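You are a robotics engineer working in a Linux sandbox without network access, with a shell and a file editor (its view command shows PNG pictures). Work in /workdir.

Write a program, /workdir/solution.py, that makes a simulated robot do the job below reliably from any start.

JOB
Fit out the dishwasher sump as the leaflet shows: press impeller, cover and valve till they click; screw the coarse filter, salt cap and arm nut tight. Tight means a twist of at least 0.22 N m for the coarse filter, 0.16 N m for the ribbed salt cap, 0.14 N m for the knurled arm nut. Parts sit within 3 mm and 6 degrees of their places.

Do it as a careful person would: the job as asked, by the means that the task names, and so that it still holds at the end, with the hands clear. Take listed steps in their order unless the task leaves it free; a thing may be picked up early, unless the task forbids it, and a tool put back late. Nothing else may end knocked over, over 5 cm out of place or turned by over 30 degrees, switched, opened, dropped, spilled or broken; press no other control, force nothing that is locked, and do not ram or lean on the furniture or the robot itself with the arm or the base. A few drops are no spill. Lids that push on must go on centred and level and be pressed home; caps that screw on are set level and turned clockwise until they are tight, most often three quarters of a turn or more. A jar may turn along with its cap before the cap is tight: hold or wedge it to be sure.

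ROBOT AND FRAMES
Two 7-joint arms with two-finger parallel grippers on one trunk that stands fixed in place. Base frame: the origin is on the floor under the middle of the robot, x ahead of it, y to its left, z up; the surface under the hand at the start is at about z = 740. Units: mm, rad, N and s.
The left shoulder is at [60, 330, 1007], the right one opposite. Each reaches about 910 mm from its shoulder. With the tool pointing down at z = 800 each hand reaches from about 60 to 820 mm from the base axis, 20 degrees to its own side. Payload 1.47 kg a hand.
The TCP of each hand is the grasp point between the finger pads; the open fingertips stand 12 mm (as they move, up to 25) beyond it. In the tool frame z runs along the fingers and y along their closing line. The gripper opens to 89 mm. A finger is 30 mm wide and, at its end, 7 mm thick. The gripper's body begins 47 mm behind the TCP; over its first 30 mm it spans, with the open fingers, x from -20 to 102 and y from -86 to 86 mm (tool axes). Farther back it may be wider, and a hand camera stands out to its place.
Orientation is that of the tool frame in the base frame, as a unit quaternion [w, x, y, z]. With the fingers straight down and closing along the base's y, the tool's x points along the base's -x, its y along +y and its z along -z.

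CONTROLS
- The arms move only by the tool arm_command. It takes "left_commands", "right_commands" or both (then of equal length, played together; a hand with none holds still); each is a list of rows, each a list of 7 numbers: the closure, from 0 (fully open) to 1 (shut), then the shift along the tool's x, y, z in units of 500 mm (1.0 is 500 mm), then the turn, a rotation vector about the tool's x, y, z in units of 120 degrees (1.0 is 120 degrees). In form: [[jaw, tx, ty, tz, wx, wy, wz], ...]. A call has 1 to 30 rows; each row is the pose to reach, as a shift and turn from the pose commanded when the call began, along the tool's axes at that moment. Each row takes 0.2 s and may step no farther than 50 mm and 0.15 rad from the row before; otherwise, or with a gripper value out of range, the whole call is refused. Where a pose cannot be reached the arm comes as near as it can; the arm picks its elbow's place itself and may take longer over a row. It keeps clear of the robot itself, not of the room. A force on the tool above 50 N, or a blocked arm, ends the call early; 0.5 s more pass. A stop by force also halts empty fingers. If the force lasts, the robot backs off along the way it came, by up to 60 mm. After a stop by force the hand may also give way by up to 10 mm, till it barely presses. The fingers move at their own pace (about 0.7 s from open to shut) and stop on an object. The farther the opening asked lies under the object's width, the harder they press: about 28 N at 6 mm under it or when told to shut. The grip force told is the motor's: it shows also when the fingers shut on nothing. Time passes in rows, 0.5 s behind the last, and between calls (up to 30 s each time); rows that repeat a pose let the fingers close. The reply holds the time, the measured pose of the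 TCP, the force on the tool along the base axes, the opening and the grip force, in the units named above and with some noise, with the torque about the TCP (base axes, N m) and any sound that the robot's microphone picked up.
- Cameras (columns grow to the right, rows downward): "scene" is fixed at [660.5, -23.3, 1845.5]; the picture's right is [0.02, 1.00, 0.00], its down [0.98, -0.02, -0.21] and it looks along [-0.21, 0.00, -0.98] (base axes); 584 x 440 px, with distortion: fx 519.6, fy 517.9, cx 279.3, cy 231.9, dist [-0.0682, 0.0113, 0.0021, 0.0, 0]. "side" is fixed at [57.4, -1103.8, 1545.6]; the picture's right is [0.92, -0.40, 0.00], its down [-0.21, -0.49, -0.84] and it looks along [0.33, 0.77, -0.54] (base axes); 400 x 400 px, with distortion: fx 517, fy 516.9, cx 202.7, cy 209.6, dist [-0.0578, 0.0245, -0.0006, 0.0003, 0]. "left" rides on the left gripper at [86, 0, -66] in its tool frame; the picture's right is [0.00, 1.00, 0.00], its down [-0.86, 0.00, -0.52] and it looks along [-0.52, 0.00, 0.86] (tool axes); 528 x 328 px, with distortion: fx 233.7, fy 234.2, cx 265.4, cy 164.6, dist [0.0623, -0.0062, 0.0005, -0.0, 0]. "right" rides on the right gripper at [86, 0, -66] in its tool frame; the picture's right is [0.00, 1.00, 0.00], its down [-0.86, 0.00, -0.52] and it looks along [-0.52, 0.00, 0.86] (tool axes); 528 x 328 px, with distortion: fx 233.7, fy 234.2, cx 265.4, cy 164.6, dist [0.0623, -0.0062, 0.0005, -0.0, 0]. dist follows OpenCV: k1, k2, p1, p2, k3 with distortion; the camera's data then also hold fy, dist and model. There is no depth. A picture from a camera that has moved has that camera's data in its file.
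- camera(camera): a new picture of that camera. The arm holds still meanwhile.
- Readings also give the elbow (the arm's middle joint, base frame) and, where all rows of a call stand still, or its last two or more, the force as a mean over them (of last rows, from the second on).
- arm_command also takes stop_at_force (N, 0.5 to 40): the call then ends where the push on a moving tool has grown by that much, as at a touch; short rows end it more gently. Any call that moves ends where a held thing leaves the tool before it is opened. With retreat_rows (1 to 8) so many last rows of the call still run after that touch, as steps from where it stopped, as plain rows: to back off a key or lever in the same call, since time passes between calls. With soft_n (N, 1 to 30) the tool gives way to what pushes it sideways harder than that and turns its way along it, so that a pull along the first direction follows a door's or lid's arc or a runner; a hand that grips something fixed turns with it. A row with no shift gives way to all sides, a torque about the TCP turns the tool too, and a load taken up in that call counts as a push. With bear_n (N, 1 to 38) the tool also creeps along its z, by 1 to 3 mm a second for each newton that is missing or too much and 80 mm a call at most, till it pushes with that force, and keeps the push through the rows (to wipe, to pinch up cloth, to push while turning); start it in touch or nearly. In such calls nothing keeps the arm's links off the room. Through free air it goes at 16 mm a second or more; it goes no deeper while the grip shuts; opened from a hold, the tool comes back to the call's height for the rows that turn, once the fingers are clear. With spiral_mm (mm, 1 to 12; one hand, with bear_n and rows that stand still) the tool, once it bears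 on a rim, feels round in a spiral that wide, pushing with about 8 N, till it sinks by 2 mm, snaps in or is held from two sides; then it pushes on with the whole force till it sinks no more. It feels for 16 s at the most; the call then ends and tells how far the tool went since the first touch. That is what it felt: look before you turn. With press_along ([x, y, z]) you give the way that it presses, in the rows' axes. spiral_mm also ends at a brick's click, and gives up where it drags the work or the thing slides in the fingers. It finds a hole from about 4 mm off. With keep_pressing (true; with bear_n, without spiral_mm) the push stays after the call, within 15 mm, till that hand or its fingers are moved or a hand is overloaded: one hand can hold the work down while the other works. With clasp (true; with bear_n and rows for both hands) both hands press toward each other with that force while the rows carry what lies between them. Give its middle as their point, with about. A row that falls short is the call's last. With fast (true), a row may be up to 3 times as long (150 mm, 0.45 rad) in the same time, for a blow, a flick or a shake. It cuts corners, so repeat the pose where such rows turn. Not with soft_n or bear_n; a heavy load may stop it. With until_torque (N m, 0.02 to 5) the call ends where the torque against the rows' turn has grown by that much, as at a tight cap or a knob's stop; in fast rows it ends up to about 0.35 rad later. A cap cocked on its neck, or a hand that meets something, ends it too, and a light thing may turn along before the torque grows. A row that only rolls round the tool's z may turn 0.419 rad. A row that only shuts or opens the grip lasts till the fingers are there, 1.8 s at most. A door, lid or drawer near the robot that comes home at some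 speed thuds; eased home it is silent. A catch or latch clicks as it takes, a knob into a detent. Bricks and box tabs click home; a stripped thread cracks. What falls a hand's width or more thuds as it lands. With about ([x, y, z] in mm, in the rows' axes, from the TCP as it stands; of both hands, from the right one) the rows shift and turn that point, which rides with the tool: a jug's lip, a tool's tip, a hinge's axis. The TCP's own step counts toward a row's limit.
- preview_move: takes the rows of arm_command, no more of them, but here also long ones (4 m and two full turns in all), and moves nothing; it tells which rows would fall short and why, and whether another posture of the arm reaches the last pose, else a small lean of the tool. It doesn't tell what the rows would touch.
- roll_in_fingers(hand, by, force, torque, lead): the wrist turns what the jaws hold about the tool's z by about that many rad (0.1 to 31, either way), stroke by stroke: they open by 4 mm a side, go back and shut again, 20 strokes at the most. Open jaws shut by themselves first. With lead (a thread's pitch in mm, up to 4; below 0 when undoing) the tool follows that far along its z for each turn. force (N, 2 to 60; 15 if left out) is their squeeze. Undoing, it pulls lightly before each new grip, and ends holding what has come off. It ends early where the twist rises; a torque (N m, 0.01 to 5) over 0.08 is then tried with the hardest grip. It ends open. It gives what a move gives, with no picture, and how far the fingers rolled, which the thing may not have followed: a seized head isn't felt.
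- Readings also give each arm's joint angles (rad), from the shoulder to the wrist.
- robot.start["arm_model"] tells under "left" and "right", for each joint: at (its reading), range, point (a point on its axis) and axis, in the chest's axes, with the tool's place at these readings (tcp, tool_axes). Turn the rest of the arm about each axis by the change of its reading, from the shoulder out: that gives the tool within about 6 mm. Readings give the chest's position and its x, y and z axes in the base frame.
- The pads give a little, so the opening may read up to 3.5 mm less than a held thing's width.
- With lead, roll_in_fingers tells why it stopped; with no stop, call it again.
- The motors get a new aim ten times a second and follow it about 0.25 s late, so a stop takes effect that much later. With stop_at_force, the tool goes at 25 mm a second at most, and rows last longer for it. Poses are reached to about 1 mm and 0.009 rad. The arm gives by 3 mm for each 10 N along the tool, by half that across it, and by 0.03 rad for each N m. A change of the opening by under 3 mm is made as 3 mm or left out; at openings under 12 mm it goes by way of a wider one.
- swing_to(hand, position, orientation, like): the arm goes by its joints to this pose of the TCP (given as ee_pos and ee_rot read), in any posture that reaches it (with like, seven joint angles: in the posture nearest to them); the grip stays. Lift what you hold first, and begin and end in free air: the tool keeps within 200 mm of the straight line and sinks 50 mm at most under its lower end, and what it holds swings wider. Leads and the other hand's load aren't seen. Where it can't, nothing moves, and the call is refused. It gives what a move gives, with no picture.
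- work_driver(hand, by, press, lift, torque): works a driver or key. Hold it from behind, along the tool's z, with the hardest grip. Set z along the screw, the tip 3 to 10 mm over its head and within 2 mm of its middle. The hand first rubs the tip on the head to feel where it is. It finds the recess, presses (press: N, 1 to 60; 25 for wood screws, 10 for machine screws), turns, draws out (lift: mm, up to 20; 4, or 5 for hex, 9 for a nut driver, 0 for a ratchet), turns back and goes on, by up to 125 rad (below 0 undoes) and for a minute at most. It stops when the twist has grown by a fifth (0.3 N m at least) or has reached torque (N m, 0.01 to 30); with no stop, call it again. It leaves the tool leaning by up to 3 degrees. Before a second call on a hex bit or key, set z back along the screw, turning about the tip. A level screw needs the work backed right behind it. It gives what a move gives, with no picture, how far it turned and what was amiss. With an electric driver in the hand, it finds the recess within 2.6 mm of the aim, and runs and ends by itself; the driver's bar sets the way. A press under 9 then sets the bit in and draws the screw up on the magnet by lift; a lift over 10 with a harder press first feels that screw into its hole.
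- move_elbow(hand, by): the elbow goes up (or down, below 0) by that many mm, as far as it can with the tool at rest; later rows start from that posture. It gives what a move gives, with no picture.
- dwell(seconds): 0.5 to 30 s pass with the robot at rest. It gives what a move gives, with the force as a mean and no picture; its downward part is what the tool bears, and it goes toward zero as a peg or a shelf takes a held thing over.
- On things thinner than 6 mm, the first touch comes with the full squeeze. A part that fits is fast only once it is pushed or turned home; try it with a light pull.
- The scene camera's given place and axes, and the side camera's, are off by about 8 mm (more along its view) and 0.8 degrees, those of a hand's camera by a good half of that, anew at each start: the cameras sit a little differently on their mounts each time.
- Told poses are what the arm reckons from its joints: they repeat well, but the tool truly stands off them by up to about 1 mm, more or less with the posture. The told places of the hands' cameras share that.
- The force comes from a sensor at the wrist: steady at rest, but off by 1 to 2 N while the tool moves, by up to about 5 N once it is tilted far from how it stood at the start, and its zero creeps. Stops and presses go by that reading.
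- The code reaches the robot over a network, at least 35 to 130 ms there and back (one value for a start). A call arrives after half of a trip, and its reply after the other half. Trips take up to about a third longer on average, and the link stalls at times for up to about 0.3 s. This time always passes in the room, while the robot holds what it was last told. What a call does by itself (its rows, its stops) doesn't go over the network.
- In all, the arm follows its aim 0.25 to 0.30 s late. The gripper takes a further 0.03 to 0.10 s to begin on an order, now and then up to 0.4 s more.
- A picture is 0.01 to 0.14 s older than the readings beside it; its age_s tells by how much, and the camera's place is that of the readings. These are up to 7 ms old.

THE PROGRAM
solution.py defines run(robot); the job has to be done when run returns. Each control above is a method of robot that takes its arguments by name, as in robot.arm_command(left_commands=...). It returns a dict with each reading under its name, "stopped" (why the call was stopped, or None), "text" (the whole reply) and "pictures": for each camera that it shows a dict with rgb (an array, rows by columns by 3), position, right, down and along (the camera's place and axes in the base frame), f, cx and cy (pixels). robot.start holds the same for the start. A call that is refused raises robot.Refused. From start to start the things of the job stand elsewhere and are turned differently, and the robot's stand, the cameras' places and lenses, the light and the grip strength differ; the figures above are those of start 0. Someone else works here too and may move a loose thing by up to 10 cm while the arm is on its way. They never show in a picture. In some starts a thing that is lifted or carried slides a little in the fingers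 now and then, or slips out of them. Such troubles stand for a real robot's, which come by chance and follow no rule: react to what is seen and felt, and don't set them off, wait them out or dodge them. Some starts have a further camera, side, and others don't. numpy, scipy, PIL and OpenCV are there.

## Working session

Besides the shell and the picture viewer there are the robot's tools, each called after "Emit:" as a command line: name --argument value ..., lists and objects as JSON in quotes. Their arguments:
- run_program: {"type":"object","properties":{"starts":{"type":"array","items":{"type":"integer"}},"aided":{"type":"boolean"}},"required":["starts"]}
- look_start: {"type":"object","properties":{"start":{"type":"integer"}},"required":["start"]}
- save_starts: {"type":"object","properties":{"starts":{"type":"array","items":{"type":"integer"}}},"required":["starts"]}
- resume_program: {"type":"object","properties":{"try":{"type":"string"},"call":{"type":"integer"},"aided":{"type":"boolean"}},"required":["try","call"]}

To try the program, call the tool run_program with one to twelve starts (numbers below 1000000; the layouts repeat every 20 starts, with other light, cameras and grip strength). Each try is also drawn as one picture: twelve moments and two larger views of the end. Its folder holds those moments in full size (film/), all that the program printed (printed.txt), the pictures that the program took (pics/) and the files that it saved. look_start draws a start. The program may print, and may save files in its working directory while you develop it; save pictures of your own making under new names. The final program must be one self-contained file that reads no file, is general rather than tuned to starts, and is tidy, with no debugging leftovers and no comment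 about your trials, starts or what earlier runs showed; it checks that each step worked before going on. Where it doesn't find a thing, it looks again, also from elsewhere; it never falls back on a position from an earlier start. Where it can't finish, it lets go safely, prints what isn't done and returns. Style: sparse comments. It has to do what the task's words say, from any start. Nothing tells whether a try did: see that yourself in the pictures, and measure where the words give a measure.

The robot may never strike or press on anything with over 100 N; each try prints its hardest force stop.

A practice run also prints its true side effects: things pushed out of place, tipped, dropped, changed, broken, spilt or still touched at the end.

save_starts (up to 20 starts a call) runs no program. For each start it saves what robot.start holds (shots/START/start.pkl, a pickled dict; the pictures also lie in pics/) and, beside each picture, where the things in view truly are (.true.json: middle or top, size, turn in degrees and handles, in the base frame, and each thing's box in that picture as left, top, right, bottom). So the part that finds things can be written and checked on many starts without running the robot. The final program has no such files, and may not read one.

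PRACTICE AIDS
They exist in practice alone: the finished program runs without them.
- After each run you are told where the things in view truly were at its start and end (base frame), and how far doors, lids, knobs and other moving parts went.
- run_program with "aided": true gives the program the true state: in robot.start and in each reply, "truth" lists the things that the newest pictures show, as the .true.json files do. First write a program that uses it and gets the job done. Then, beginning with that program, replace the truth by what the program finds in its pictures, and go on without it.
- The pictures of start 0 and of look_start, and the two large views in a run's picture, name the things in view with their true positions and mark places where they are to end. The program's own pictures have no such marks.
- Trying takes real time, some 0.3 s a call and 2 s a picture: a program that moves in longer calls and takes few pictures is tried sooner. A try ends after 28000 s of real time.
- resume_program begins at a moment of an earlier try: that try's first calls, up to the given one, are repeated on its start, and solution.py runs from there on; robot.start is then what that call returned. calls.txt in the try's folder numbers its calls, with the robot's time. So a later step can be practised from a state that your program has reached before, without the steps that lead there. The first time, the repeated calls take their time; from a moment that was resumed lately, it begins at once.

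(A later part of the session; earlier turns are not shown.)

```bash
cd /workdir/dev && cat src/e_job.py && cat dbg.py && cat off.py && ls
```

```text
class Lookout:
    """Finds the board, the housing and the parts, and keeps the bench's record of them true."""

    def __init__(self, robot, arms, bench):
        self.robot, self.arms, self.bench = robot, arms, bench

    def park(self, arm):
        """To the end of the board, looking along it."""
        spot = self.bench.board + rot_z(self.bench.board_yaw) @ [0, arm.sign * 335, 195]
        if np.linalg.norm(arm.pos - arm.within_reach(spot)) > 10:
            arm.jaw = arm.jaw if arm.load else 0.0
            self.bench.travel(arm, arm.within_reach(spot), arm.sign * np.pi / 2)

    def go(self, arm, pos, yaw):
        self.park(self.arms[arm is self.arms[0]])
        self.bench.travel(arm, pos, yaw)

    def survey(self):
        bench = self.bench
        views = [View(picture) for picture in self.robot.start["pictures"].values()]
        for turn in (0.8, 0.8, 0):
            bench.board, bench.board_yaw, share = find_board(views)
            if share > 0.5:
                break
            if not turn:
                raise Trouble("the kit board is not to be seen")
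            for arm in self.arms:
                arm.line(arm.pos, tool(arm.yaw - turn * np.sign(arm.yaw)))
                views += [arm.look(), View(self.robot.camera(camera="scene")["pictures"]["scene"])]
        bench.deck, bench.deck_yaw = bench.board + DECK_HEIGHT * UP, bench.board_yaw
        for arm in self.arms[::-1]:
            self.calibrate(arm)
            self.park(arm)
            half = bench.board + rot_z(bench.board_yaw) @ [0, arm.sign * 260, 0]
            self.spot(arm.look(), [p for p in bench.parts if p.foot is None], half, (180, 190), 0.62)
        for part in bench.parts:
            if part.foot is None:
                self.hunt(part, bench.board)

    def calibrate(self, arm):
        """Finds the housing and, from its looks with the hand turned, how the camera sits."""
        bench, views, sightings = self.bench, [], []
        for height, turn in ((150, -1.6), (115, 1.6), (190, 0.8), (190, -2.2), (130, 0)):
            pos = arm.within_reach(bench.deck + height * UP)
            self.go(arm, pos, arm.bearing(pos) + arm.sign * turn)
            view = arm.look()
            best = max((search(view, HOUSING, bench.deck + dz * UP, (120, 120), (20, 20, 6, 0.015, 0.015, 0.1),
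                               windows=(7, 5, 4, 3, 2))[0] for dz in (-8, 0, 8)), key=lambda s: s.score)
            if best.score < 0.6:
                continue
            views.append(view)
            sightings.append(best)
            bench.move_deck(best.foot, best.yaw)
            if len(views) < 2:
                continue
            for _ in range(2):
                arm.mount[:], middle, yaw = calibrate(views, sightings, bench.deck[2])
                bench.move_deck(middle, yaw)
                sightings = [fit(v, HOUSING, bench.deck, rot_z(yaw), (2, 2, 1, 0.003, 0.003, 0.01), bench.solids(),
                                 (3, 2, 1.5)) for v in views]
            if min(s.support for s in sightings) > 0.65:
                return
            views, sightings = views[-1:], [best]
        raise Trouble("the housing is not to be seen")

    def touch_board(self, arm):
        """Learns how far the arm's told height is off."""
        bench = self.bench
        spot = bench.free_spot([arm], bench.board + rot_z(bench.board_yaw) @ [-60, arm.sign * 170, 0])
        arm.jaw = 1.0
        self.go(arm, spot + (fingertip(0) + 14) * UP, bench.best_yaw(arm, spot)[1])
        arm.lower(spot[2] + fingertip(0))
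        bias = arm.pos[2] - fingertip(0) - bench.floor
        arm.rise(25)
        if abs(bias) > 10:
            raise Trouble("the board is not where it seemed to be")
        arm.bias += bias
        arm.read(arm.reply)

    def follow_housing(self, view, extra=()):
        """Brings the housing's pose up to date from this view; tells whether it shows there."""
        bench, shape = self.bench, self.bench.housing_shape()
        solids, spread = bench.solids() + list(extra), (2, 2, 0.3, 0.002, 0.002, 0.015)
        seen = fit(view, shape, bench.deck, rot_z(bench.deck_yaw), spread, solids, (5, 3, 2, 1.5))
        if seen.support < 0.6:
            foot, yaw = candidates(view, shape, bench.deck, (110, 110))[0]
            seen = fit(view, shape, foot, rot_z(yaw), (5, 5, 0.3, 0.002, 0.002, 0.05), extra, (7, 5, 3, 2, 1.5))
            if seen.support < 0.5 or seen.shown < 0.35:
                return False
        bench.move_deck(seen.foot, seen.yaw)
        return True

    def spot(self, view, parts, middle, span, least, levels=(0,)):
        """Looks for these parts around middle (or each around its last place); returns those it finds."""
        bench, options, found = self.bench, [], []
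        for part in parts:
            spread = (3, 3, 4, 0, 0, 0.1 if part.shape.period else 0)
            for level in levels:
                centre = np.r_[(part.foot if middle is None else middle)[:2], bench.floor + level]
                options += [(s, part) for s in search(view, part.shape, centre, span, spread) if s.score > least]
        for seen, part in sorted(options, key=lambda o: -o[0].score):
            top = seen.foot + part.height * UP
            taken = any(plan_gap(top, s) < 0 and s[0][2] > top[2] - 0.3 * part.height
                        or plan_gap(top, s) < 0 and s[3] < top[2] < s[0][2] + 40 and s[2] is not DECK_HALF and len(levels) == 1
                        for s in bench.solids([p for p in parts if p not in found]))
            if part not in found and not taken:
                part.foot, part.yaw, part.tilt = seen.foot, seen.yaw, 0.0
                found.append(part)
        return found
import pickle
LOG = open('log.txt', 'w')
def log(*a): print(*a, file=LOG, flush=True)
SKIP = ('ee_', 'wrist_force', 'torque:', 'grip_width', 'finger_force', 'joint angles', 'elbow:', 'chest', 'joints allow', 'hardest', 'stops so far', 'time:', 'mean force')
def extra(reply): return [l[:260] for l in reply['text'].split('\n') if not any(k in l[:30] for k in SKIP)]
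def info(a, tag=''):
    log('%.0f' % a.reply['time'], tag, (a.pos - BENCH.deck).round(1), 'F', a.force, 'Tz', a.torque[2], 'w', a.opening, a.squeeze, extra(a.reply) or '')
def see(a, name, part=None):
    out = a.robot.camera(camera=a.side)
    pic = dict(out['pictures'][a.side]); pic['truth'] = out['truth']; pic['opening'] = a.opening
    pickle.dump(pic, open(name.replace(' ', '_') + '.pkl', 'wb'))
    for t in out['truth']:
        if part and t['name'] == part.name:
            log('     TRUE', name, (np.array(t['centre']) - BENCH.deck)[:2], 'foot', t['foot_top_z'][0] - 812, t['yaw'], t['tilt'])
            return t
def best(arm, opts): return max(opts, key=lambda o: min(o[0], 10) - abs(o[1] - arm.yaw))[1]
def within_reach(a, pos):
    pos = pos.copy()
    while a.ceiling(pos) < pos[2]:
        pos[:2] -= 5 * np.array([np.cos(a.bearing(pos)), np.sin(a.bearing(pos))])
    return pos
def setup(robot):
    global BENCH
    L, R = Arm(robot, 'left'), Arm(robot, 'right')
    parts = kit(); b = BENCH = Bench(parts)
    T = {t['name']: t for t in robot.start['truth']}
    b.deck = np.array(T['sump housing']['centre']) + [0, 11, -11]; b.board = b.deck - 50 * UP
    rel = dict(zip([p.name for p in parts], [(-75,370),(90,370),(-75,200),(5,370),(-85,-200),(60,245),(-85,-290),(-75,290),(0,-200),(0,-375),(0,-280),(75,-240)]))
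    for p in parts:
        p.foot = b.board + np.r_[rel[p.name], 8 * (p.name == 'flat filter')]
        p.yaw = np.pi / 2 * (p.name == 'short spray arm')
    return L, R, parts, b
def park(a): BENCH.travel(a, BENCH.board + [0, a.sign * 335., 195], a.sign * np.pi / 2)
import sys,glob,pickle,time,types,os
sys.path.insert(0,'/workdir/dev')
import vis
for f in sorted(glob.glob('/workdir/dev/src/*.py')): exec(compile(open(f).read(),f,'exec'))
np.set_printoptions(precision=2,suppress=True,linewidth=200)
def arms(i):
    r=types.SimpleNamespace(start=vis.start(i)); return {s:Arm(r,s) for s in('left','right')}
def V(path,arm):
    p=pickle.load(open(path+'.pkl','rb')); arm.opening=p['opening']; v=View(p,arm); v.truth={t['name']:t for t in p.get('truth',[])}; return v
def draw(v,items,sc=2):
    im=cv2.resize(np.clip(v.rgb*(0.6+0.4*v.usable[...,None]),0,255).astype(np.uint8)[...,::-1],None,fx=sc,fy=sc,interpolation=cv2.INTER_CUBIC)
    for s in items:
        if s.matches is None: continue
        for u in v.project(s.foot+s.matches[0]@s.rot.T): cv2.circle(im,tuple(int(round(x)) for x in (u+.5)*sc-.5),1,(0,0,255),-1)
    return im
base0.py
build.sh
dbg.py
e1.py
e2.py
e3.py
e4.py
e5.py
e6.py
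hfit.py
kin.py
lfit.py
m14L.npy
m14R.npy
model_fit.py
mont.py
mounts.pkl
off.py
src
t1.py
util1.py
vis.py
```

```bash
cd /workdir/dev && cat e6.py && cat ../runs/009_start11/log.txt | cut -c1-220 | head -150; ls ../runs ../runs/009_start11
```

```text
def run(robot):
    L, R, parts, b = setup(robot)
    V = {394.5: 0, 404.1: 1, 392.6: 2, 425.6: 3, 399.4: 4, 414.3: 5}[round(robot.start['left_ee_pos'][0], 1)]
    park(L)
    for a in (R, L):
        for k, (h, turn) in enumerate(((150, -1), (115, 1))):
            pos = within_reach(a, b.deck + h * UP)
            b.travel(a, pos, a.bearing(pos) + turn * a.sign * np.pi / 2); see(a, f'{a.side}_h{k}')
        park(a); see(a, f'{a.side}_kit')
    last = L
    for p in parts:
        a = L if p.foot[1] > b.deck[1] else R
        if a is not last: park(last)
        last = a
        log('==', p.name)
        wide = p.width + 14
        gp = p.foot + (p.grip + fingertip(p.width)) * UP
        yaw = best(a, b.yaws(a, gp, wide, p, p.yaw if p.keyed else None))
        a.jaw = 1 - wide / 89
        b.travel(a, p.foot + (p.height + 70) * UP, yaw)
        t = see(a, p.name + '_look', p)
        p.foot[:2] = gp[:2] = t['centre'][:2]; p.yaw = np.radians(t['yaw'] + 90)
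        yaw = best(a, b.yaws(a, gp, wide, p, p.yaw if p.keyed else None))
        b.travel(a, np.r_[gp[:2], p.foot[2] + p.height + 30], yaw)
        a.line(gp, tool(yaw), step=15); a.settle(gp, tool(yaw))
        if p.name == 'seal ring':
            for w in range(53, (52, 50, 47, 44, 50, 47)[V] - 1, -3 if V else -1):
                a.jaws(w); info(a, 'squeeze %d' % w)
            see(a, 'seal_squeezed', p)
        else:
            a.jaws(0)
        info(a, 'grip'); a.load = p
        depth = p.grip + fingertip(p.width)
        seat = b.on_deck(p.place, p.seat + depth)
        yaw = best(a, b.yaws(a, seat, p.width + 8, p, b.deck_yaw if p.keyed and p.fit != 'screw' else None))
        if p.name == 'coarse filter': yaw = a.bearing(seat) + 2.4
        entry = b.on_deck(p.place, p.entry + depth)
        try:
            b.travel(a, entry + 22 * UP, yaw)
        except Trouble as e:
            info(a, 'TROUBLE %s' % e); see(a, p.name + '_trouble', p); a.load = None; continue
        info(a, 'hover'); t = see(a, p.name + '_hover', p)
        if V >= 4: entry = entry + [1.6, 1.6, 0]
        a.settle(entry + 2 * UP, tool(yaw))
        def foot(): return 'foot %.1f' % (a.pos[2] - depth - 812)
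        a.bear(6, int((p.entry - p.seat) / 2.5) + 6); info(a, 'bear ' + foot())
        goal = {'ribbed salt cap': 11, 'coarse filter': -21.5, 'knurled arm nut': 67}.get(p.name, p.seat)
        if a.pos[2] - depth - 812 > goal + 2.5 and a.force[2] < 3:
            a.bear(6, 8); info(a, 'bear ' + foot())
        if a.pos[2] - depth - 812 > goal + 2.5:
            see(a, p.name + '_stuck', p)
            a.bear(8, 3, spiral_mm=4); info(a, 'spiral ' + foot())
        if p.name == 'coarse filter':
            a.command([[a.jaw, 0, 0, 0, 0, 0, v / 2.0944] for v in np.linspace(.15, 4.5, 30)], bear_n=5, until_torque=p.torque * 1.5)
            info(a, 'turn %.2f ' % a.yaw + foot())
        elif p.fit == 'screw':
            for k in range(3):
                a.read(robot.roll_in_fingers(hand=a.side, by=31, force=25, torque=p.torque * 1.5, lead=3 if 'cap' in p.name else 1.5))
                info(a, 'roll ' + foot()); see(a, p.name + '_roll%d' % k, p)
                if a.reply['stopped']: break
            a.jaws(0); info(a, 'regrip')
            a.command([[a.jaw, 0, 0, 0, 0, 0, v / 2.0944] for v in np.linspace(.05, .5, 10)], until_torque=p.torque * 1.5)
            info(a, 'check turn from %.2f to %.2f ' % (yaw, a.yaw) + foot())
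        a.bear(1, 3); a.jaws(p.width + 10); info(a, 'open'); a.load = None
        if p.fit == 'press':
            top = b.on_deck(p.place, p.seat + p.height)
            a.line(top + 29 * UP, step=15); a.jaws(0); a.heard = ''
            a.settle(top + (fingertip(0) + 2) * UP, tool(yaw), 1)
            for f in (5, 15, 22, 30, 38):
                a.bear(f, 5); info(a, 'press top %.1f' % (a.pos[2] - fingertip(0) - 812))
                if a.heard: break
            a.jaw = 1 - 60 / 89 if False else a.jaw
        a.rise(p.height - p.grip + 45); t = see(a, p.name + '_after', p)
        p.foot = b.on_deck(p.place, p.seat); p.yaw = b.deck_yaw
    park(R); see(R, 'final')
== check valve
     TRUE check valve_look [-75. 370.] foot -50.0 -90.0 0
52 grip [-75.2 370.2  -5.8] F [ 0.2 -0.1 -0.1] Tz 0.0 w 22.4 28.4 
58 hover [53.3 29.4 66.3] F [ 0.1 -0.3 -0.1] Tz 0.0 w 22.4 28.1 
     TRUE check valve_hover [53. 29.] foot 22.0 -95.0 0
62 bear foot -14.5 [53.6 30.3 29.4] F [0.1 0.4 5.7] Tz 0.0 w 22.4 28.1 
64 open [52.9 30.4 29. ] F [ 0.2 -0.1  0.2] Tz 0.0 w 33.2 0.0 
68 press top 14.1 [53.8 29.7 38.4] F [-1.5  1.1  6. ] Tz 0.0 w 0.0 22.4 
70 press top 13.9 [54.  29.8 38.2] F [-5.2  3.6 15.9] Tz 0.0 w 0.0 21.9 
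72 press top 13.0 [53.7 30.1 37.3] F [-11.3   6.5  23.1] Tz -0.01 w 0.0 22.3 ['heard: snap']
     TRUE check valve_after [53. 30.] foot -16.0 -94.0 0
== pump impeller
     TRUE pump impeller_look [ 90. 370.] foot -50.0 -90.0 0
82 grip [ 90.4 370.4  -9. ] F [ 0.3  0.  -0.1] Tz 0.0 w 12.0 28.1 
86 hover [49.8 89.8 69.9] F [ 0.5  0.1 -0.2] Tz 0.0 w 12.0 27.8 
     TRUE pump impeller_hover [49. 90.] foot 29.0 -89.0 0
93 bear foot 4.6 [51.8 89.8 45. ] F [-2.2  1.   5.6] Tz 0.0 w 12.0 28.3 
     TRUE pump impeller_stuck [51. 90.] foot 4.0 -88.0 0
96 spiral foot -5.4 [51.2 90.3 35. ] F [ 0.1 -0.1  0.5] Tz 0.0 w 12.0 27.8 ['the left tool went since the first touch: [-0.6, 0.5, -10.0]', 'stopped in row 3 (left hand): it sank and bears again, or is held from two side
98 open [51.3 90.4 34.9] F [ 0.4 -0.3  0.1] Tz 0.0 w 22.8 0.1 
103 press top 18.2 [51.4 90.1 42.5] F [-2.3  0.9  5.3] Tz 0.01 w 0.0 22.0 
104 press top 18.0 [51.5 90.1 42.3] F [-7.1  3.2 15. ] Tz 0.01 w 0.0 22.2 
106 press top 17.9 [51.9 90.1 42.2] F [-9.3  4.9 21.1] Tz 0.0 w 0.0 21.3 
107 press top 17.0 [52.  90.  41.3] F [-12.3   5.6  29.4] Tz 0.01 w 0.0 22.4 ['heard: snap']
     TRUE pump impeller_after [51. 90.] foot -7.0 -89.0 0
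== micro filter
     TRUE micro filter_look [-75. 200.] foot -50.0 -90.0 0
119 grip [-75.5 200.3  10.5] F [ 0.2 -0.1  0.1] Tz 0.0 w 56.4 28.2 
122 hover [-33.1  62.6  81.7] F [ 0.1 -0.1 -0.2] Tz 0.0 w 56.4 27.6 
     TRUE micro filter_hover [-33.  63.] foot 21.0 -88.0 1
130 bear foot -33.7 [-32.5  63.7  26.7] F [0.5 0.2 4.8] Tz -0.01 w 56.4 27.3 
133 open [-33.1  64.5  26.5] F [0.4 0.  0. ] Tz 0.0 w 66.3 0.1 
     TRUE micro filter_after [-34.  64.] foot -34.0 -88.0 0
== pump cover
     TRUE pump cover_look [  5. 370.] foot -50.0 -90.0 0
142 grip [  5.5 369.4 -19.5] F [ 0.1 -0.4  0.1] Tz 0.0 w 51.1 27.8 
148 hover [51.4 90.  70.4] F [ 0.3  0.1 -0.5] Tz 0.01 w 51.1 27.6 
     TRUE pump cover_hover [52. 90.] foot 40.0 -179.0 0
154 bear foot 1.5 [50.8 90.  31.8] F [-2.7  1.   5.8] Tz 0.01 w 51.1 28.1 
156 open [50.6 90.1 31.9] F [ 0.2 -0.3  0.2] Tz 0.0 w 61.6 0.1 
162 press top 23.3 [51.  90.3 47.6] F [-2.4  1.1  6. ] Tz 0.0 w 0.0 22.0 
164 press top 22.3 [51.5 89.8 46.6] F [-7.4  3.3 15.2] Tz 0.0 w 0.0 22.2 
165 press top 21.7 [50.8 90.3 46. ] F [-10.9   5.1  22.3] Tz 0.0 w 0.0 22.1 ['heard: snap']
     TRUE pump cover_after [51. 90.] foot 0.0 -179.0 0
== seal ring
     TRUE seal ring_look [ -85. -200.] foot -50.0 -90.0 0
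176 squeeze 53 [ -84.9 -199.9  -27.7] F [-0.3 -0.1 -0.1] Tz 0.01 w 53.6 0.6 
177 squeeze 50 [ -84.7 -199.8  -27.2] F [0.2 0.2 0.6] Tz 0.0 w 50.0 1.2 
178 squeeze 47 [ -84.9 -200.   -26.7] F [-0.3  0.5  0. ] Tz 0.0 w 47.1 0.8 
     TRUE seal_squeezed [ -85. -200.] foot -50.0 -90.0 0
178 grip [ -84.9 -200.   -26.7] F [-0.3  0.5  0. ] Tz 0.0 w 47.1 0.8 
182 hover [-46.5 -91.8  62. ] F [-0.3  0.1  0.1] Tz 0.01 w 46.4 0.1 
     TRUE seal ring_hover [ -84. -200.] foot -50.0 -90.0 0
186 bear foot 0.7 [-44.8 -92.1  23.1] F [-1.2 -0.6  5.5] Tz 0.03 w 46.7 0.8 
188 open [-45.7 -92.2  23.2] F [-0.3  0.1 -0.2] Tz 0.0 w 65.5 0.1 
     TRUE seal ring_after [ -84. -200.] foot -50.0 -90.0 0
== flat filter
     TRUE flat filter_look [ 60. 245.] foot -42.0 -90.0 0
202 grip [ 59.8 244.6 -18.7] F [ 0.1 -0.3  0.2] Tz 0.0 w 66.9 27.5 
206 hover [-32.5  63.7  57.4] F [ 0.5 -0.2 -0.5] Tz 0.0 w 66.9 27.9 
     TRUE flat filter_hover [-33.  64.] foot 34.0 -90.0 0
210 bear foot -0.7 [-31.8  63.6  23. ] F [0.7 0.1 4. ] Tz -0.01 w 66.9 27.6 
212 open [-32.7  64.2  22.7] F [ 0.3 -0.2 -0.1] Tz 0.0 w 76.8 0.1 
     TRUE flat filter_after [-33.  65.] foot 0.0 -90.0 0
== ribbed salt cap
     TRUE ribbed salt cap_look [ -85. -290.] foot -50.0 -90.0 0
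224 grip [ -85.2 -289.9  -22. ] F [-0.5  0.  -0.4] Tz 0.0 w 54.0 27.8 
227 hover [-45.1 -91.7  67. ] F [-0.5  0.3 -0.4] Tz 0.0 w 54.0 28.1 
     TRUE ribbed salt cap_hover [-45. -92.] foot 39.0 -97.0 0
234 bear foot 10.8 [-45.7 -91.5  38.8] F [-3.6 -1.5  6.2] Tz 0.0 w 54.0 28.4 
293 roll foot 5.8 [-45.9 -91.8  33.8] F [-0.7  0.2 -0.2] Tz 0.0 w 67.3 0.0 ['fingers rolled: 12.392', 'strokes: 6', 'stopped: the twist at the wrist rose to the torque asked for']
     TRUE ribbed salt cap_roll0 [-46. -92.] foot 5.0 -90.0 0
295 regrip [-45.9 -91.8  33.9] F [-0.7  0.3 -0.3] Tz 0.01 w 54.0 27.4 
296 check turn from -1.62 to -0.57 foot 5.9 [-45.9 -91.8  33.9] F [-0.7  0.5 -0.3] Tz -0.24 w 54.0 27.9 ['stopped in row 2 (right hand): the torque grew by the amount asked; the commanded pose is now the measured one']
298 open [-45.8 -92.   32.8] F [-0.7 -0.1 -0.3] Tz 0.0 w 64.0 0.0 
     TRUE ribbed salt cap_after [-46. -92.] foot 5.0 -91.0 0
== coarse filter
     TRUE coarse filter_look [-75. 290.] foot -50.0 -90.0 0
311 grip [-75.7 289.6  17.6] F [ 0.2  0.2 -0.3] Tz 0.0 w 10.1 27.7 
315 TROUBLE the left hand was stopped on its way [-33.3  63.6 101.1] F [0.1 0.1 0. ] Tz 0.0 w 0.0 23.3 ['stopped in row 11 (left hand): the held thing left the tool; the commanded pose is now the measured one']
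     TRUE coarse filter_trouble [-33.  64.] foot -21.0 -62.0 0
== bearing ring
     TRUE bearing ring_look [   0. -200.] foot -50.0 -90.0 0
328 grip [  -0.5 -199.8  -23.7] F [-0.5  0.5  0.1] Tz 0.0 w 31.9 27.6 
332 hover [ 12.7 -29.2 119.3] F [-0.6  0.  -0.3] Tz 0.01 w 31.9 27.9 
     TRUE bearing ring_hover [ 13. -30.] foot 93.0 -88.0 1
339 bear foot 34.4 [ 12.7 -29.3  60. ] F [-2.5 -0.7  6. ] Tz 0.02 w 31.9 28.2 
341 open [ 11.6 -29.8  59.5] F [-0.6  0.1 -0.5] Tz 0.0 w 41.6 0.1 
     TRUE bearing ring_after [ 12. -30.] foot 34.0 -89.0 0
== short spray arm
     TRUE short spray arm_look [   0. -375.] foot -50.0 0.0 0
354 grip [ 3.00e-01 -3.75e+02 -2.36e+01] F [-0.2 -0.1 -0.3] Tz 0.0 w 42.0 27.5 
360 hover [ 12.8 -31.  122. ] F [-0.6  0.2 -1. ] Tz 0.01 w 42.0 28.1 
     TRUE short spray arm_hover [ 13. -31.] foot 95.0 90.0 0
368 bear foot 41.0 [ 12.2 -29.2  67.2] F [-1.7 -0.1  5.3] Tz 0.01 w 42.0 28.2 
370 open [ 11.5 -29.5  66.3] F [-0.4  0.2 -0.1] Tz 0.02 w 52.4 0.0 
     TRUE short spray arm_after [ 12. -30.] foot 41.0 90.0 0
== thrust washer
     TRUE thrust washer_look [   0. -280.] foot -50.0 -90.0 0
380 grip [   0.  -280.3  -24.2] F [-0.7 -0.1 -0.1] Tz 0.01 w 26.0 28.1 
385 hover [ 12.2 -30.2 119.3] F [-0.5  0.1 -0.5] Tz 0.0 w 26.0 27.5 
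     TRUE thrust washer_hover [ 12. -30.] foot 93.0 -94.0 0
392 bear foot 55.0 [ 12.3 -29.7  80.7] F [-2.9 -1.1  6.5] Tz 0.01 w 26.0 28.0 
394 open [ 11.9 -30.1  80.1] F [-0.6  0.1 -0.2] Tz 0.01 w 35.5 0.1 
     TRUE thrust washer_after [ 11. -30.] foot 55.0 -94.0 0
== knurled arm nut
     TRUE knurled arm nut_look [  75. -240.] foot -50.0 -90.0 0
405 grip [  75.4 -239.9  -20.9] F [-0.8  0.2 -0.3] Tz 0.0 w 29.6 28.5 
409 hover [ 11.4 -30.2 124.9] F [-0.5  0.  -0.4] Tz 0.0 w 29.6 28.2 
     TRUE knurled arm nut_hover [ 11. -30.] foot 96.0 -97.0 0
416 bear foot 66.7 [ 12.2 -29.8  96.4] F [-3.3 -1.2  6.4] Tz 0.02 w 29.6 27.9 
481 roll foot 63.5 [ 11.1 -30.7  93.2] F [-0.4  0.1 -0.8] Tz 0.0 w 44.8 0.1 ['fingers rolled: 19.373', 'strokes: 7']
     TRUE knurled arm nut_roll0 [ 12. -30.] foot 64.0 -127.0 0
544 roll foot 62.3 [ 11.9 -29.8  92. ] F [-0.2 -0.1 -0.4] Tz 0.0 w 44.8 0.0 ['fingers rolled: 15.708', 'strokes: 6']
     TRUE knurled arm nut_roll1 [ 12. -30.] foot 61.0 52.0 0
569 roll foot 62.1 [ 11.9 -29.7  91.8] F [-0.4  0.2 -0.3] Tz 0.01 w 44.8 0.0 ['fingers rolled: 2.321', 'strokes: 3', 'stopped: the twist at the wrist rose to the torque asked for']
     TRUE knurled arm nut_roll2 [ 12. -30.] foot 60.0 -92.0 0
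571 regrip [ 11.9 -29.6  91.8] F [-0.4  0.2 -0.3] Tz 0.07 w 29.6 27.8 
572 check turn from 1.31 to -0.87 foot 62.1 [ 11.9 -29.5  91.8] F [-0.3  0.2 -0.5] Tz -0.03 w 29.6 28.1 ['stopped in row 3 (right hand): the torque grew by the amount asked; the commanded pose is now the measured one']
574 open [ 11.7 -29.6  90.3] F [-0.4  0.2 -0.4] Tz 0.0 w 38.8 0.2 
     TRUE knurled arm nut_after [ 12. -30.] foot 60.0 -98.0 0
../runs:
002_start4
003_start0
004_start14
005_start14
006_start14
007_start14
008_start0
008_start2
008_start3
008_start4
008_start5
008_start9
009_start1
009_start11
009_start13
009_start18
009_start19
009_start7

../runs/009_start11:
bearing_ring_after.pkl
bearing_ring_hover.pkl
bearing_ring_look.pkl
calls.txt
check_valve_after.pkl
check_valve_hover.pkl
check_valve_look.pkl
coarse_filter_look.pkl
coarse_filter_trouble.pkl
film
film.png
final.pkl
flat_filter_after.pkl
flat_filter_hover.pkl
flat_filter_look.pkl
knurled_arm_nut_after.pkl
knurled_arm_nut_hover.pkl
knurled_arm_nut_look.pkl
knurled_arm_nut_roll0.pkl
knurled_arm_nut_roll1.pkl
knurled_arm_nut_roll2.pkl
left_h0.pkl
left_h1.pkl
left_kit.pkl
log.txt
micro_filter_after.pkl
micro_filter_hover.pkl
micro_filter_look.pkl
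pics
printed.txt
pump_cover_after.pkl
pump_cover_hover.pkl
pump_cover_look.pkl
pump_impeller_after.pkl
pump_impeller_hover.pkl
pump_impeller_look.pkl
pump_impeller_stuck.pkl
ribbed_salt_cap_after.pkl
ribbed_salt_cap_hover.pkl
ribbed_salt_cap_look.pkl
ribbed_salt_cap_roll0.pkl
right_h0.pkl
right_h1.pkl
right_kit.pkl
seal_ring_after.pkl
seal_ring_hover.pkl
seal_ring_look.pkl
seal_squeezed.pkl
short_spray_arm_after.pkl
short_spray_arm_hover.pkl
short_spray_arm_look.pkl
solution.py
thrust_washer_after.pkl
thrust_washer_hover.pkl
thrust_washer_look.pkl
```

View /workdir/start0/pics/000_scene.png

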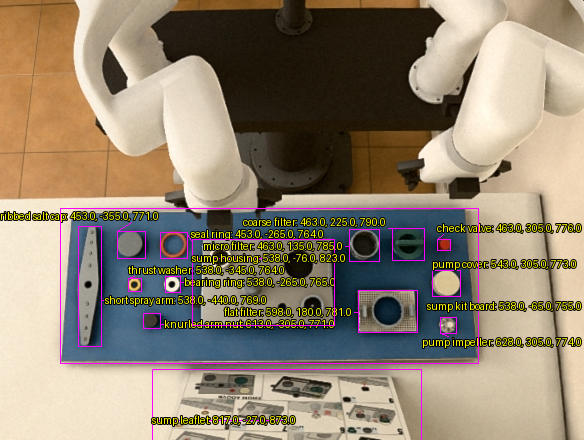

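```bash
cat /tmp/t8.py; cat /tmp/t5.py; cat /workdir/dev/mont.py; cat /workdir/dev/vis.py | head -40; nproc; grep -h "turn \|roll " /workdir/runs/009_start*/log.txt | grep -v TRUE | cut -c1-200
```

```text
exec(open('/workdir/dev/off.py').read())
from mont import mont
M=pickle.load(open('/workdir/dev/mounts.pkl','rb')); R={}; IM=[]
for i in (1,7,11,13,18,19):
    d=f'/workdir/runs/009_start{i}'; A=arms(i); TT=vis.truth(i); T=np.array(TT['sump housing']['centre'])+[0,11,-11]; parts=kit(); done=[]
    for p in parts:
        f=f"{d}/{p.name.replace(' ','_')}_hover"
        if not os.path.exists(f+'.pkl') or 'seal' in p.name: continue
        side='left' if TT[p.name]['centre'][1]>T[1] else 'right'; a=A[side]; a.mount[:]=M[i,side]
        v=V(f,a); c=v.tool_pos+p.depth*v.tool_rot[:,2]; rot=v.tool_rot@np.array([[0,1,0],[1,0,0],[0,0,-1.]]); k=.05*bool(p.shape.period)
        lo=fit(v,p.shape,c,rot,(1.5,3,4,.1,.03,k),windows=(6,4,3,2,1.5),pivot=p.grip)
        ti=fit(v,p.shape,c,rot,(1,1,1,0,0,k),windows=(6,4,3,2,1.5),pivot=p.grip)
        sol=[(T+np.r_[q,t],0,h,762) for q,t,h in ((WELL,8,(22,)),(NECK,18,(22,)),(TOWER,34,(18,)),(TOWER,59,(7,)),(TOWER,73,(4,)))]
        sol+=[(T+np.r_[q.place,q.seat+q.height],0,q.half,812+q.seat) for q in done]+[(c+p.height*UP,ti.yaw,p.half,c[2])]
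        h=fit(v,HOUSING,T,np.eye(3),(3,3,.5,0.002,0.002,.02),sol,(5,3,2,1.5))
        tr=np.r_[v.truth[p.name]['centre'][:2],0]-np.r_[v.truth.get('sump housing',TT['sump housing'])['centre'][:2],0]-[0,11,0]-np.r_[p.place,0]
        me=ti.foot-h.foot-h.rot@np.r_[p.place,0]; me[2]=0
        R.setdefault(p.name,[]).append([lo.score,*(rot.T@(lo.foot-c)),np.degrees(lo.tilt),*(rot.T@(ti.foot-c)),h.shown,h.support,*(rot.T@(me-tr))[:2]])
        if i==13 and p.name.split()[-1] in('valve','impeller','filter','arm'): IM.append(draw(v,[ti,h],1))
        done.append(p)
print('score, loose xyz tilt, tight xyz, deck shown support, rel err xy')
for n,r in R.items(): r=np.array(r); print('%-16s'%n,np.array2string(r.mean(0),precision=1),'%.2f %.2f'%(r[:,0].min(),r[:,9].min()),np.array2string(r.std(0)[[1,2,3,4,10,11]],precision=1))
mont(IM,'/tmp/a06.png',3,sc=1)
exec(open('/workdir/dev/off.py').read())
M=pickle.load(open('/workdir/dev/mounts.pkl','rb')); R={}
for d in sorted(glob.glob('/workdir/runs/00[89]_*')):
    i=int(d.split('start')[1]); A=arms(i); TT=vis.truth(i); T=np.array(TT['sump housing']['centre'])+[0,11,-61]
    for p in kit():
        side='left' if TT[p.name]['centre'][1]>T[1] else 'right'; a=A[side]; a.mount[:]=M[i,side]
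        v=V(f"{d}/{p.name.replace(' ','_')}_look",a); c=np.r_[v.truth[p.name]['centre'][:2],762+8*(p.name=='flat filter')]
        s=search(v,p.shape,c+[3.3,-5.5,0],(25,25),(3,3,0,0,0,.1*bool(p.shape.period)))[0]
        f=fit(v,p.shape,s.foot,s.rot,(5,5,8,.2,.2,.1*bool(p.shape.period)),windows=(3,2,2,1.5))
        g=fit(v,p.shape,s.foot,s.rot,(5,5,8,0,0,.1*bool(p.shape.period)),windows=(3,2,2,1.5))
        e=v.tool_rot.T@(s.foot-c)
        R.setdefault(p.name,[]).append([s.score,e[0],e[1],g.foot[2]-c[2],f.foot[2]-c[2],np.degrees(f.tilt),np.degrees(wrap(s.yaw-np.radians(v.truth[p.name]['yaw']+90),np.pi))*bool(p.shape.period)])
print('score ex ey | z | z tilt | yaw')
for n,r in R.items(): r=np.array(r); print('%-16s'%n,'%.2f'%r[:,0].min(),r.mean(0),r.std(0)[1:])
import pickle,cv2,numpy as np,sys
def load(n):
    if n.endswith('.png'): return cv2.imread(n)
    return pickle.load(open(n if n.endswith('.pkl') else n+'.pkl','rb'))['rgb'][...,::-1].copy()
def mont(names,out,cols=3,crop=None,sc=2,gamma=1.0):
    ims=[]
    for n in names:
        im=load(n) if isinstance(n,str) else n
        if crop: im=im[crop[1]:crop[3],crop[0]:crop[2]]
        im=cv2.resize(im,None,fx=sc,fy=sc,interpolation=cv2.INTER_CUBIC)
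        if gamma!=1: im=(255*(im/255.)**gamma).astype(np.uint8)
        if isinstance(n,str): cv2.putText(im,n.split('/')[-1],(4,14),0,0.5,(0,255,255),1)
        ims.append(im)
    while len(ims)%cols: ims.append(np.zeros_like(ims[0]))
    cv2.imwrite(out,np.vstack([np.hstack(ims[k:k+cols]) for k in range(0,len(ims),cols)]))
import numpy as np, cv2, pickle, json, glob
def project(pic, P):
    P=np.asarray(P,float); d=P-pic['position']
    z=d@pic['along']; x=d@pic['right']/z; y=d@pic['down']/z
    k1,k2,p1,p2,k3=pic['dist']; r2=x*x+y*y
    g=1+k1*r2+k2*r2*r2+k3*r2**3
    xd=x*g+2*p1*x*y+p2*(r2+2*x*x); yd=y*g+p1*(r2+2*y*y)+2*p2*x*y
    u=np.stack([pic['f']*xd+pic['cx'],pic['fy']*yd+pic['cy']],-1)
    u[(z<=1)|(r2>3)]=-1000
    return u
def ortho(pic,x0,x1,y0,y1,z,s):
    xs=np.arange(x1,x0,-1/s); ys=np.arange(y1,y0,-1/s)
    X,Y=np.meshgrid(xs,ys,indexing='ij')
    u=project(pic,np.stack([X,Y,np.full_like(X,z)],-1)).astype(np.float32)
    return cv2.remap(pic['rgb'],u[...,0],u[...,1],cv2.INTER_CUBIC)
def start(i): return pickle.load(open(f'/workdir/shots/{i}/start.pkl','rb'))
def truth(i):
    th={}
    for f in glob.glob(f'/workdir/shots/{i}/pics/*.true.json'):
        for t in json.load(open(f))['things']: th[t['name']]=t
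    return th
def ray(pic,u):
    u=np.asarray(u,float).reshape(-1,1,2)
    K=np.array([[pic['f'],0,pic['cx']],[0,pic['fy'],pic['cy']],[0,0,1]])
    n=cv2.undistortPoints(u,K,np.array(pic['dist'],float)).reshape(-1,2)
    d=n[:,:1]*pic['right']+n[:,1:]*pic['down']+pic['along']
    return d/np.linalg.norm(d,axis=1,keepdims=True)
def tri(obs):
    A=np.zeros((3,3));b=np.zeros(3)
    for pic,u in obs:
        d=ray(pic,u)[0];M=np.eye(3)-np.outer(d,d);A+=M;b+=M@pic['position']
    return np.linalg.solve(A,b)
def P(run,n): return pickle.load(open(glob.glob(f'/workdir/runs/{run}_*')[0]+f'/{n}.pkl','rb'))
2
303 roll foot 4.9 [-45.9 -90.8  32.9] F [ 0.3  0.  -0.1] Tz 0.01 w 67.7 0.1 ['fingers rolled: 12.374', 'strokes: 7', 'stopped: the twist at the wrist rose to the torque asked for']
306 check turn from -1.40 to -0.42 foot 5.0 [-45.9 -90.8  33. ] F [ 0.3  0.1 -0.2] Tz -0.23 w 54.1 28.0 ['stopped in row 3 (right hand): the torque grew by the amount asked; the commanded pose is now 
334 turn -1.16 foot -23.8 [-33.4  65.   44.1] F [0.2 0.4 0.6] Tz -0.34 w 10.0 27.7 ['stopped in row 22 (left hand): the torque grew by the amount asked; the commanded pose is now the measured one']
503 roll foot 63.5 [ 12.1 -29.2  93.2] F [ 0.8 -0.1 -0.3] Tz 0.0 w 44.9 0.0 ['fingers rolled: 19.722', 'strokes: 7']
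567 roll foot 60.0 [ 11.9 -29.4  89.7] F [ 0.9 -0.5 -0.3] Tz 0.01 w 44.9 0.0 ['fingers rolled: 15.708', 'strokes: 6']
592 roll foot 59.9 [ 11.6 -28.9  89.6] F [ 1.  -0.4 -0.3] Tz 0.01 w 44.9 0.0 ['fingers rolled: 1.92', 'strokes: 3', 'stopped: the twist at the wrist rose to the torque asked for']
594 check turn from 1.53 to -0.64 foot 60.1 [ 11.6 -28.4  89.8] F [ 0.8  0.1 -0.4] Tz -0.17 w 29.6 27.9 ['stopped in row 2 (right hand): the torque grew by the amount asked; the commanded pose is now 
293 roll foot 5.8 [-45.9 -91.8  33.8] F [-0.7  0.2 -0.2] Tz 0.0 w 67.3 0.0 ['fingers rolled: 12.392', 'strokes: 6', 'stopped: the twist at the wrist rose to the torque asked for']
296 check turn from -1.62 to -0.57 foot 5.9 [-45.9 -91.8  33.9] F [-0.7  0.5 -0.3] Tz -0.24 w 54.0 27.9 ['stopped in row 2 (right hand): the torque grew by the amount asked; the commanded pose is now 
481 roll foot 63.5 [ 11.1 -30.7  93.2] F [-0.4  0.1 -0.8] Tz 0.0 w 44.8 0.1 ['fingers rolled: 19.373', 'strokes: 7']
544 roll foot 62.3 [ 11.9 -29.8  92. ] F [-0.2 -0.1 -0.4] Tz 0.0 w 44.8 0.0 ['fingers rolled: 15.708', 'strokes: 6']
569 roll foot 62.1 [ 11.9 -29.7  91.8] F [-0.4  0.2 -0.3] Tz 0.01 w 44.8 0.0 ['fingers rolled: 2.321', 'strokes: 3', 'stopped: the twist at the wrist rose to the torque asked for']
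572 check turn from 1.31 to -0.87 foot 62.1 [ 11.9 -29.5  91.8] F [-0.3  0.2 -0.5] Tz -0.03 w 29.6 28.1 ['stopped in row 3 (right hand): the torque grew by the amount asked; the commanded pose is now 
312 roll foot 7.2 [-46.3 -91.4  35.2] F [-0.2  0.3 -0.5] Tz 0.0 w 67.3 0.0 ['fingers rolled: 12.479', 'strokes: 6', 'stopped: the twist at the wrist rose to the torque asked for']
315 check turn from -1.62 to -0.59 foot 7.4 [-46.3 -91.4  35.4] F [-0.3  0.6 -0.6] Tz -0.23 w 54.0 27.2 ['stopped in row 3 (right hand): the torque grew by the amount asked; the commanded pose is now 
343 turn -1.21 foot -23.3 [-33.6  64.8  44.6] F [-0.3  0.6  0.2] Tz -0.34 w 9.9 27.9 ['stopped in row 22 (left hand): the torque grew by the amount asked; the commanded pose is now the measured one']
510 roll foot 65.0 [ 11.3 -29.2  94.7] F [-0.6 -0.1 -0.5] Tz 0.0 w 44.8 0.1 ['fingers rolled: 20.071', 'strokes: 7']
573 roll foot 63.3 [ 11.4 -29.4  93. ] F [-1.  -0.3 -0.8] Tz -0.01 w 44.8 0.0 ['fingers rolled: 15.359', 'strokes: 6']
598 roll foot 63.5 [ 11.8 -29.9  93.2] F [-1.  -0.4 -0.4] Tz -0.01 w 44.8 0.0 ['fingers rolled: 2.339', 'strokes: 3', 'stopped: the twist at the wrist rose to the torque asked for']
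601 check turn from 1.57 to -0.72 foot 63.5 [ 11.7 -29.8  93.2] F [-0.8 -0.4 -0.6] Tz 0.02 w 30.0 28.7 ['stopped in row 3 (right hand): the torque grew by the amount asked; the commanded pose is now t
359 roll foot 5.6 [-47.3 -92.2  33.6] F [ 1.1  0.3 -0.2] Tz 0.01 w 67.1 0.0 ['fingers rolled: 12.113', 'strokes: 6', 'stopped: the twist at the wrist rose to the torque asked for']
362 check turn from -1.74 to -0.95 foot 5.7 [-47.6 -91.8  33.7] F [-0.3  1.8  0. ] Tz -0.2 w 54.3 28.1 ['stopped in row 2 (right hand): the torque grew by the amount asked; the commanded pose is now t
395 turn -2.62 foot -25.4 [-35.2  62.9  42.5] F [ 0.  -0.2  1.4] Tz 0.05 w 9.9 28.5 ['stopped in row 30 (left hand): the torque grew by the amount asked; the commanded pose is now the measured one']
606 roll foot 63.4 [ 10.7 -30.6  93.1] F [ 1.5  0.7 -0.2] Tz 0.01 w 44.9 0.1 ['fingers rolled: 19.199', 'strokes: 7']
668 roll foot 60.7 [ 10.8 -31.1  90.4] F [ 1.4  1.1 -0.6] Tz 0.01 w 44.9 0.1 ['fingers rolled: 15.708', 'strokes: 6']
693 roll foot 61.0 [ 11.  -30.3  90.7] F [ 1.5  1.  -0.6] Tz 0.01 w 44.9 0.0 ['fingers rolled: 2.304', 'strokes: 3', 'stopped: the twist at the wrist rose to the torque asked for']
695 check turn from 1.44 to -0.68 foot 61.0 [ 11.  -30.3  90.7] F [ 1.5  1.5 -0.7] Tz -0.23 w 29.7 27.6 ['stopped in row 3 (right hand): the torque grew by the amount asked; the commanded pose is now 
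348 roll foot 8.0 [-47.3 -92.   36. ] F [-0.4 -0.7 -0.3] Tz -0.01 w 67.5 0.0 ['fingers rolled: 12.078', 'strokes: 6', 'stopped: the twist at the wrist rose to the torque asked for']
351 check turn from -1.74 to -0.69 foot 8.2 [-47.3 -92.   36.2] F [-0.8 -0.5 -0.6] Tz -0.26 w 53.8 27.9 ['stopped in row 2 (right hand): the torque grew by the amount asked; the commanded pose is now 
382 turn -1.14 foot -23.5 [-32.   63.4  44.4] F [ 0.2 -0.2  1. ] Tz -0.33 w 10.1 27.4 ['stopped in row 21 (left hand): the torque grew by the amount asked; the commanded pose is now the measured one']
564 roll foot 64.6 [ 11.4 -29.5  94.3] F [-0.4 -0.7 -0.9] Tz 0.0 w 44.9 0.0 ['fingers rolled: 16.057', 'strokes: 6']
627 roll foot 61.8 [ 11.  -29.6  91.5] F [-0.2 -1.1 -0.7] Tz -0.01 w 44.9 0.2 ['fingers rolled: 15.708', 'strokes: 6']
662 roll foot 60.6 [ 11.  -29.7  90.3] F [-0.3 -0.8 -0.6] Tz -0.01 w 44.9 0.0 ['fingers rolled: 5.445', 'strokes: 4', 'stopped: the twist at the wrist rose to the torque asked for']
665 check turn from -1.71 to -0.67 foot 60.6 [ 11.  -29.7  90.3] F [-0.5 -0.6 -0.4] Tz -0.2 w 29.6 28.4 ['stopped in row 2 (right hand): the torque grew by the amount asked; the commanded pose is now 
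319 roll foot 7.7 [-46.8 -91.4  35.7] F [0.5 0.  0.4] Tz 0.01 w 67.1 0.1 ['fingers rolled: 12.339', 'strokes: 7', 'stopped: the twist at the wrist rose to the torque asked for']
322 check turn from -1.40 to -0.37 foot 7.8 [-46.8 -91.4  35.8] F [0.4 0.3 0.5] Tz -0.27 w 53.8 27.6 ['stopped in row 3 (right hand): the torque grew by the amount asked; the commanded pose is now the
356 turn -1.17 foot -23.8 [-33.9  65.   44.1] F [0.5 0.  0.2] Tz -0.39 w 10.1 27.6 ['stopped in row 22 (left hand): the torque grew by the amount asked; the commanded pose is now the measured one']
542 roll foot 63.1 [ 10.1 -29.7  92.8] F [ 0.4 -0.1  0.3] Tz 0.01 w 44.9 0.0 ['fingers rolled: 19.722', 'strokes: 7']
607 roll foot 59.9 [ 11.2 -29.7  89.6] F [ 0.6 -0.4  0.5] Tz 0.01 w 44.9 0.1 ['fingers rolled: 15.708', 'strokes: 6']
632 roll foot 59.7 [  9.9 -29.2  89.4] F [ 0.4 -0.2  0.4] Tz 0.01 w 44.9 0.2 ['fingers rolled: 1.815', 'strokes: 3', 'stopped: the twist at the wrist rose to the torque asked for']
634 check turn from 1.53 to -0.61 foot 59.8 [  9.9 -29.2  89.5] F [0.7 0.  0.4] Tz -0.23 w 29.6 27.6 ['stopped in row 3 (right hand): the torque grew by the amount asked; the commanded pose is now the
```

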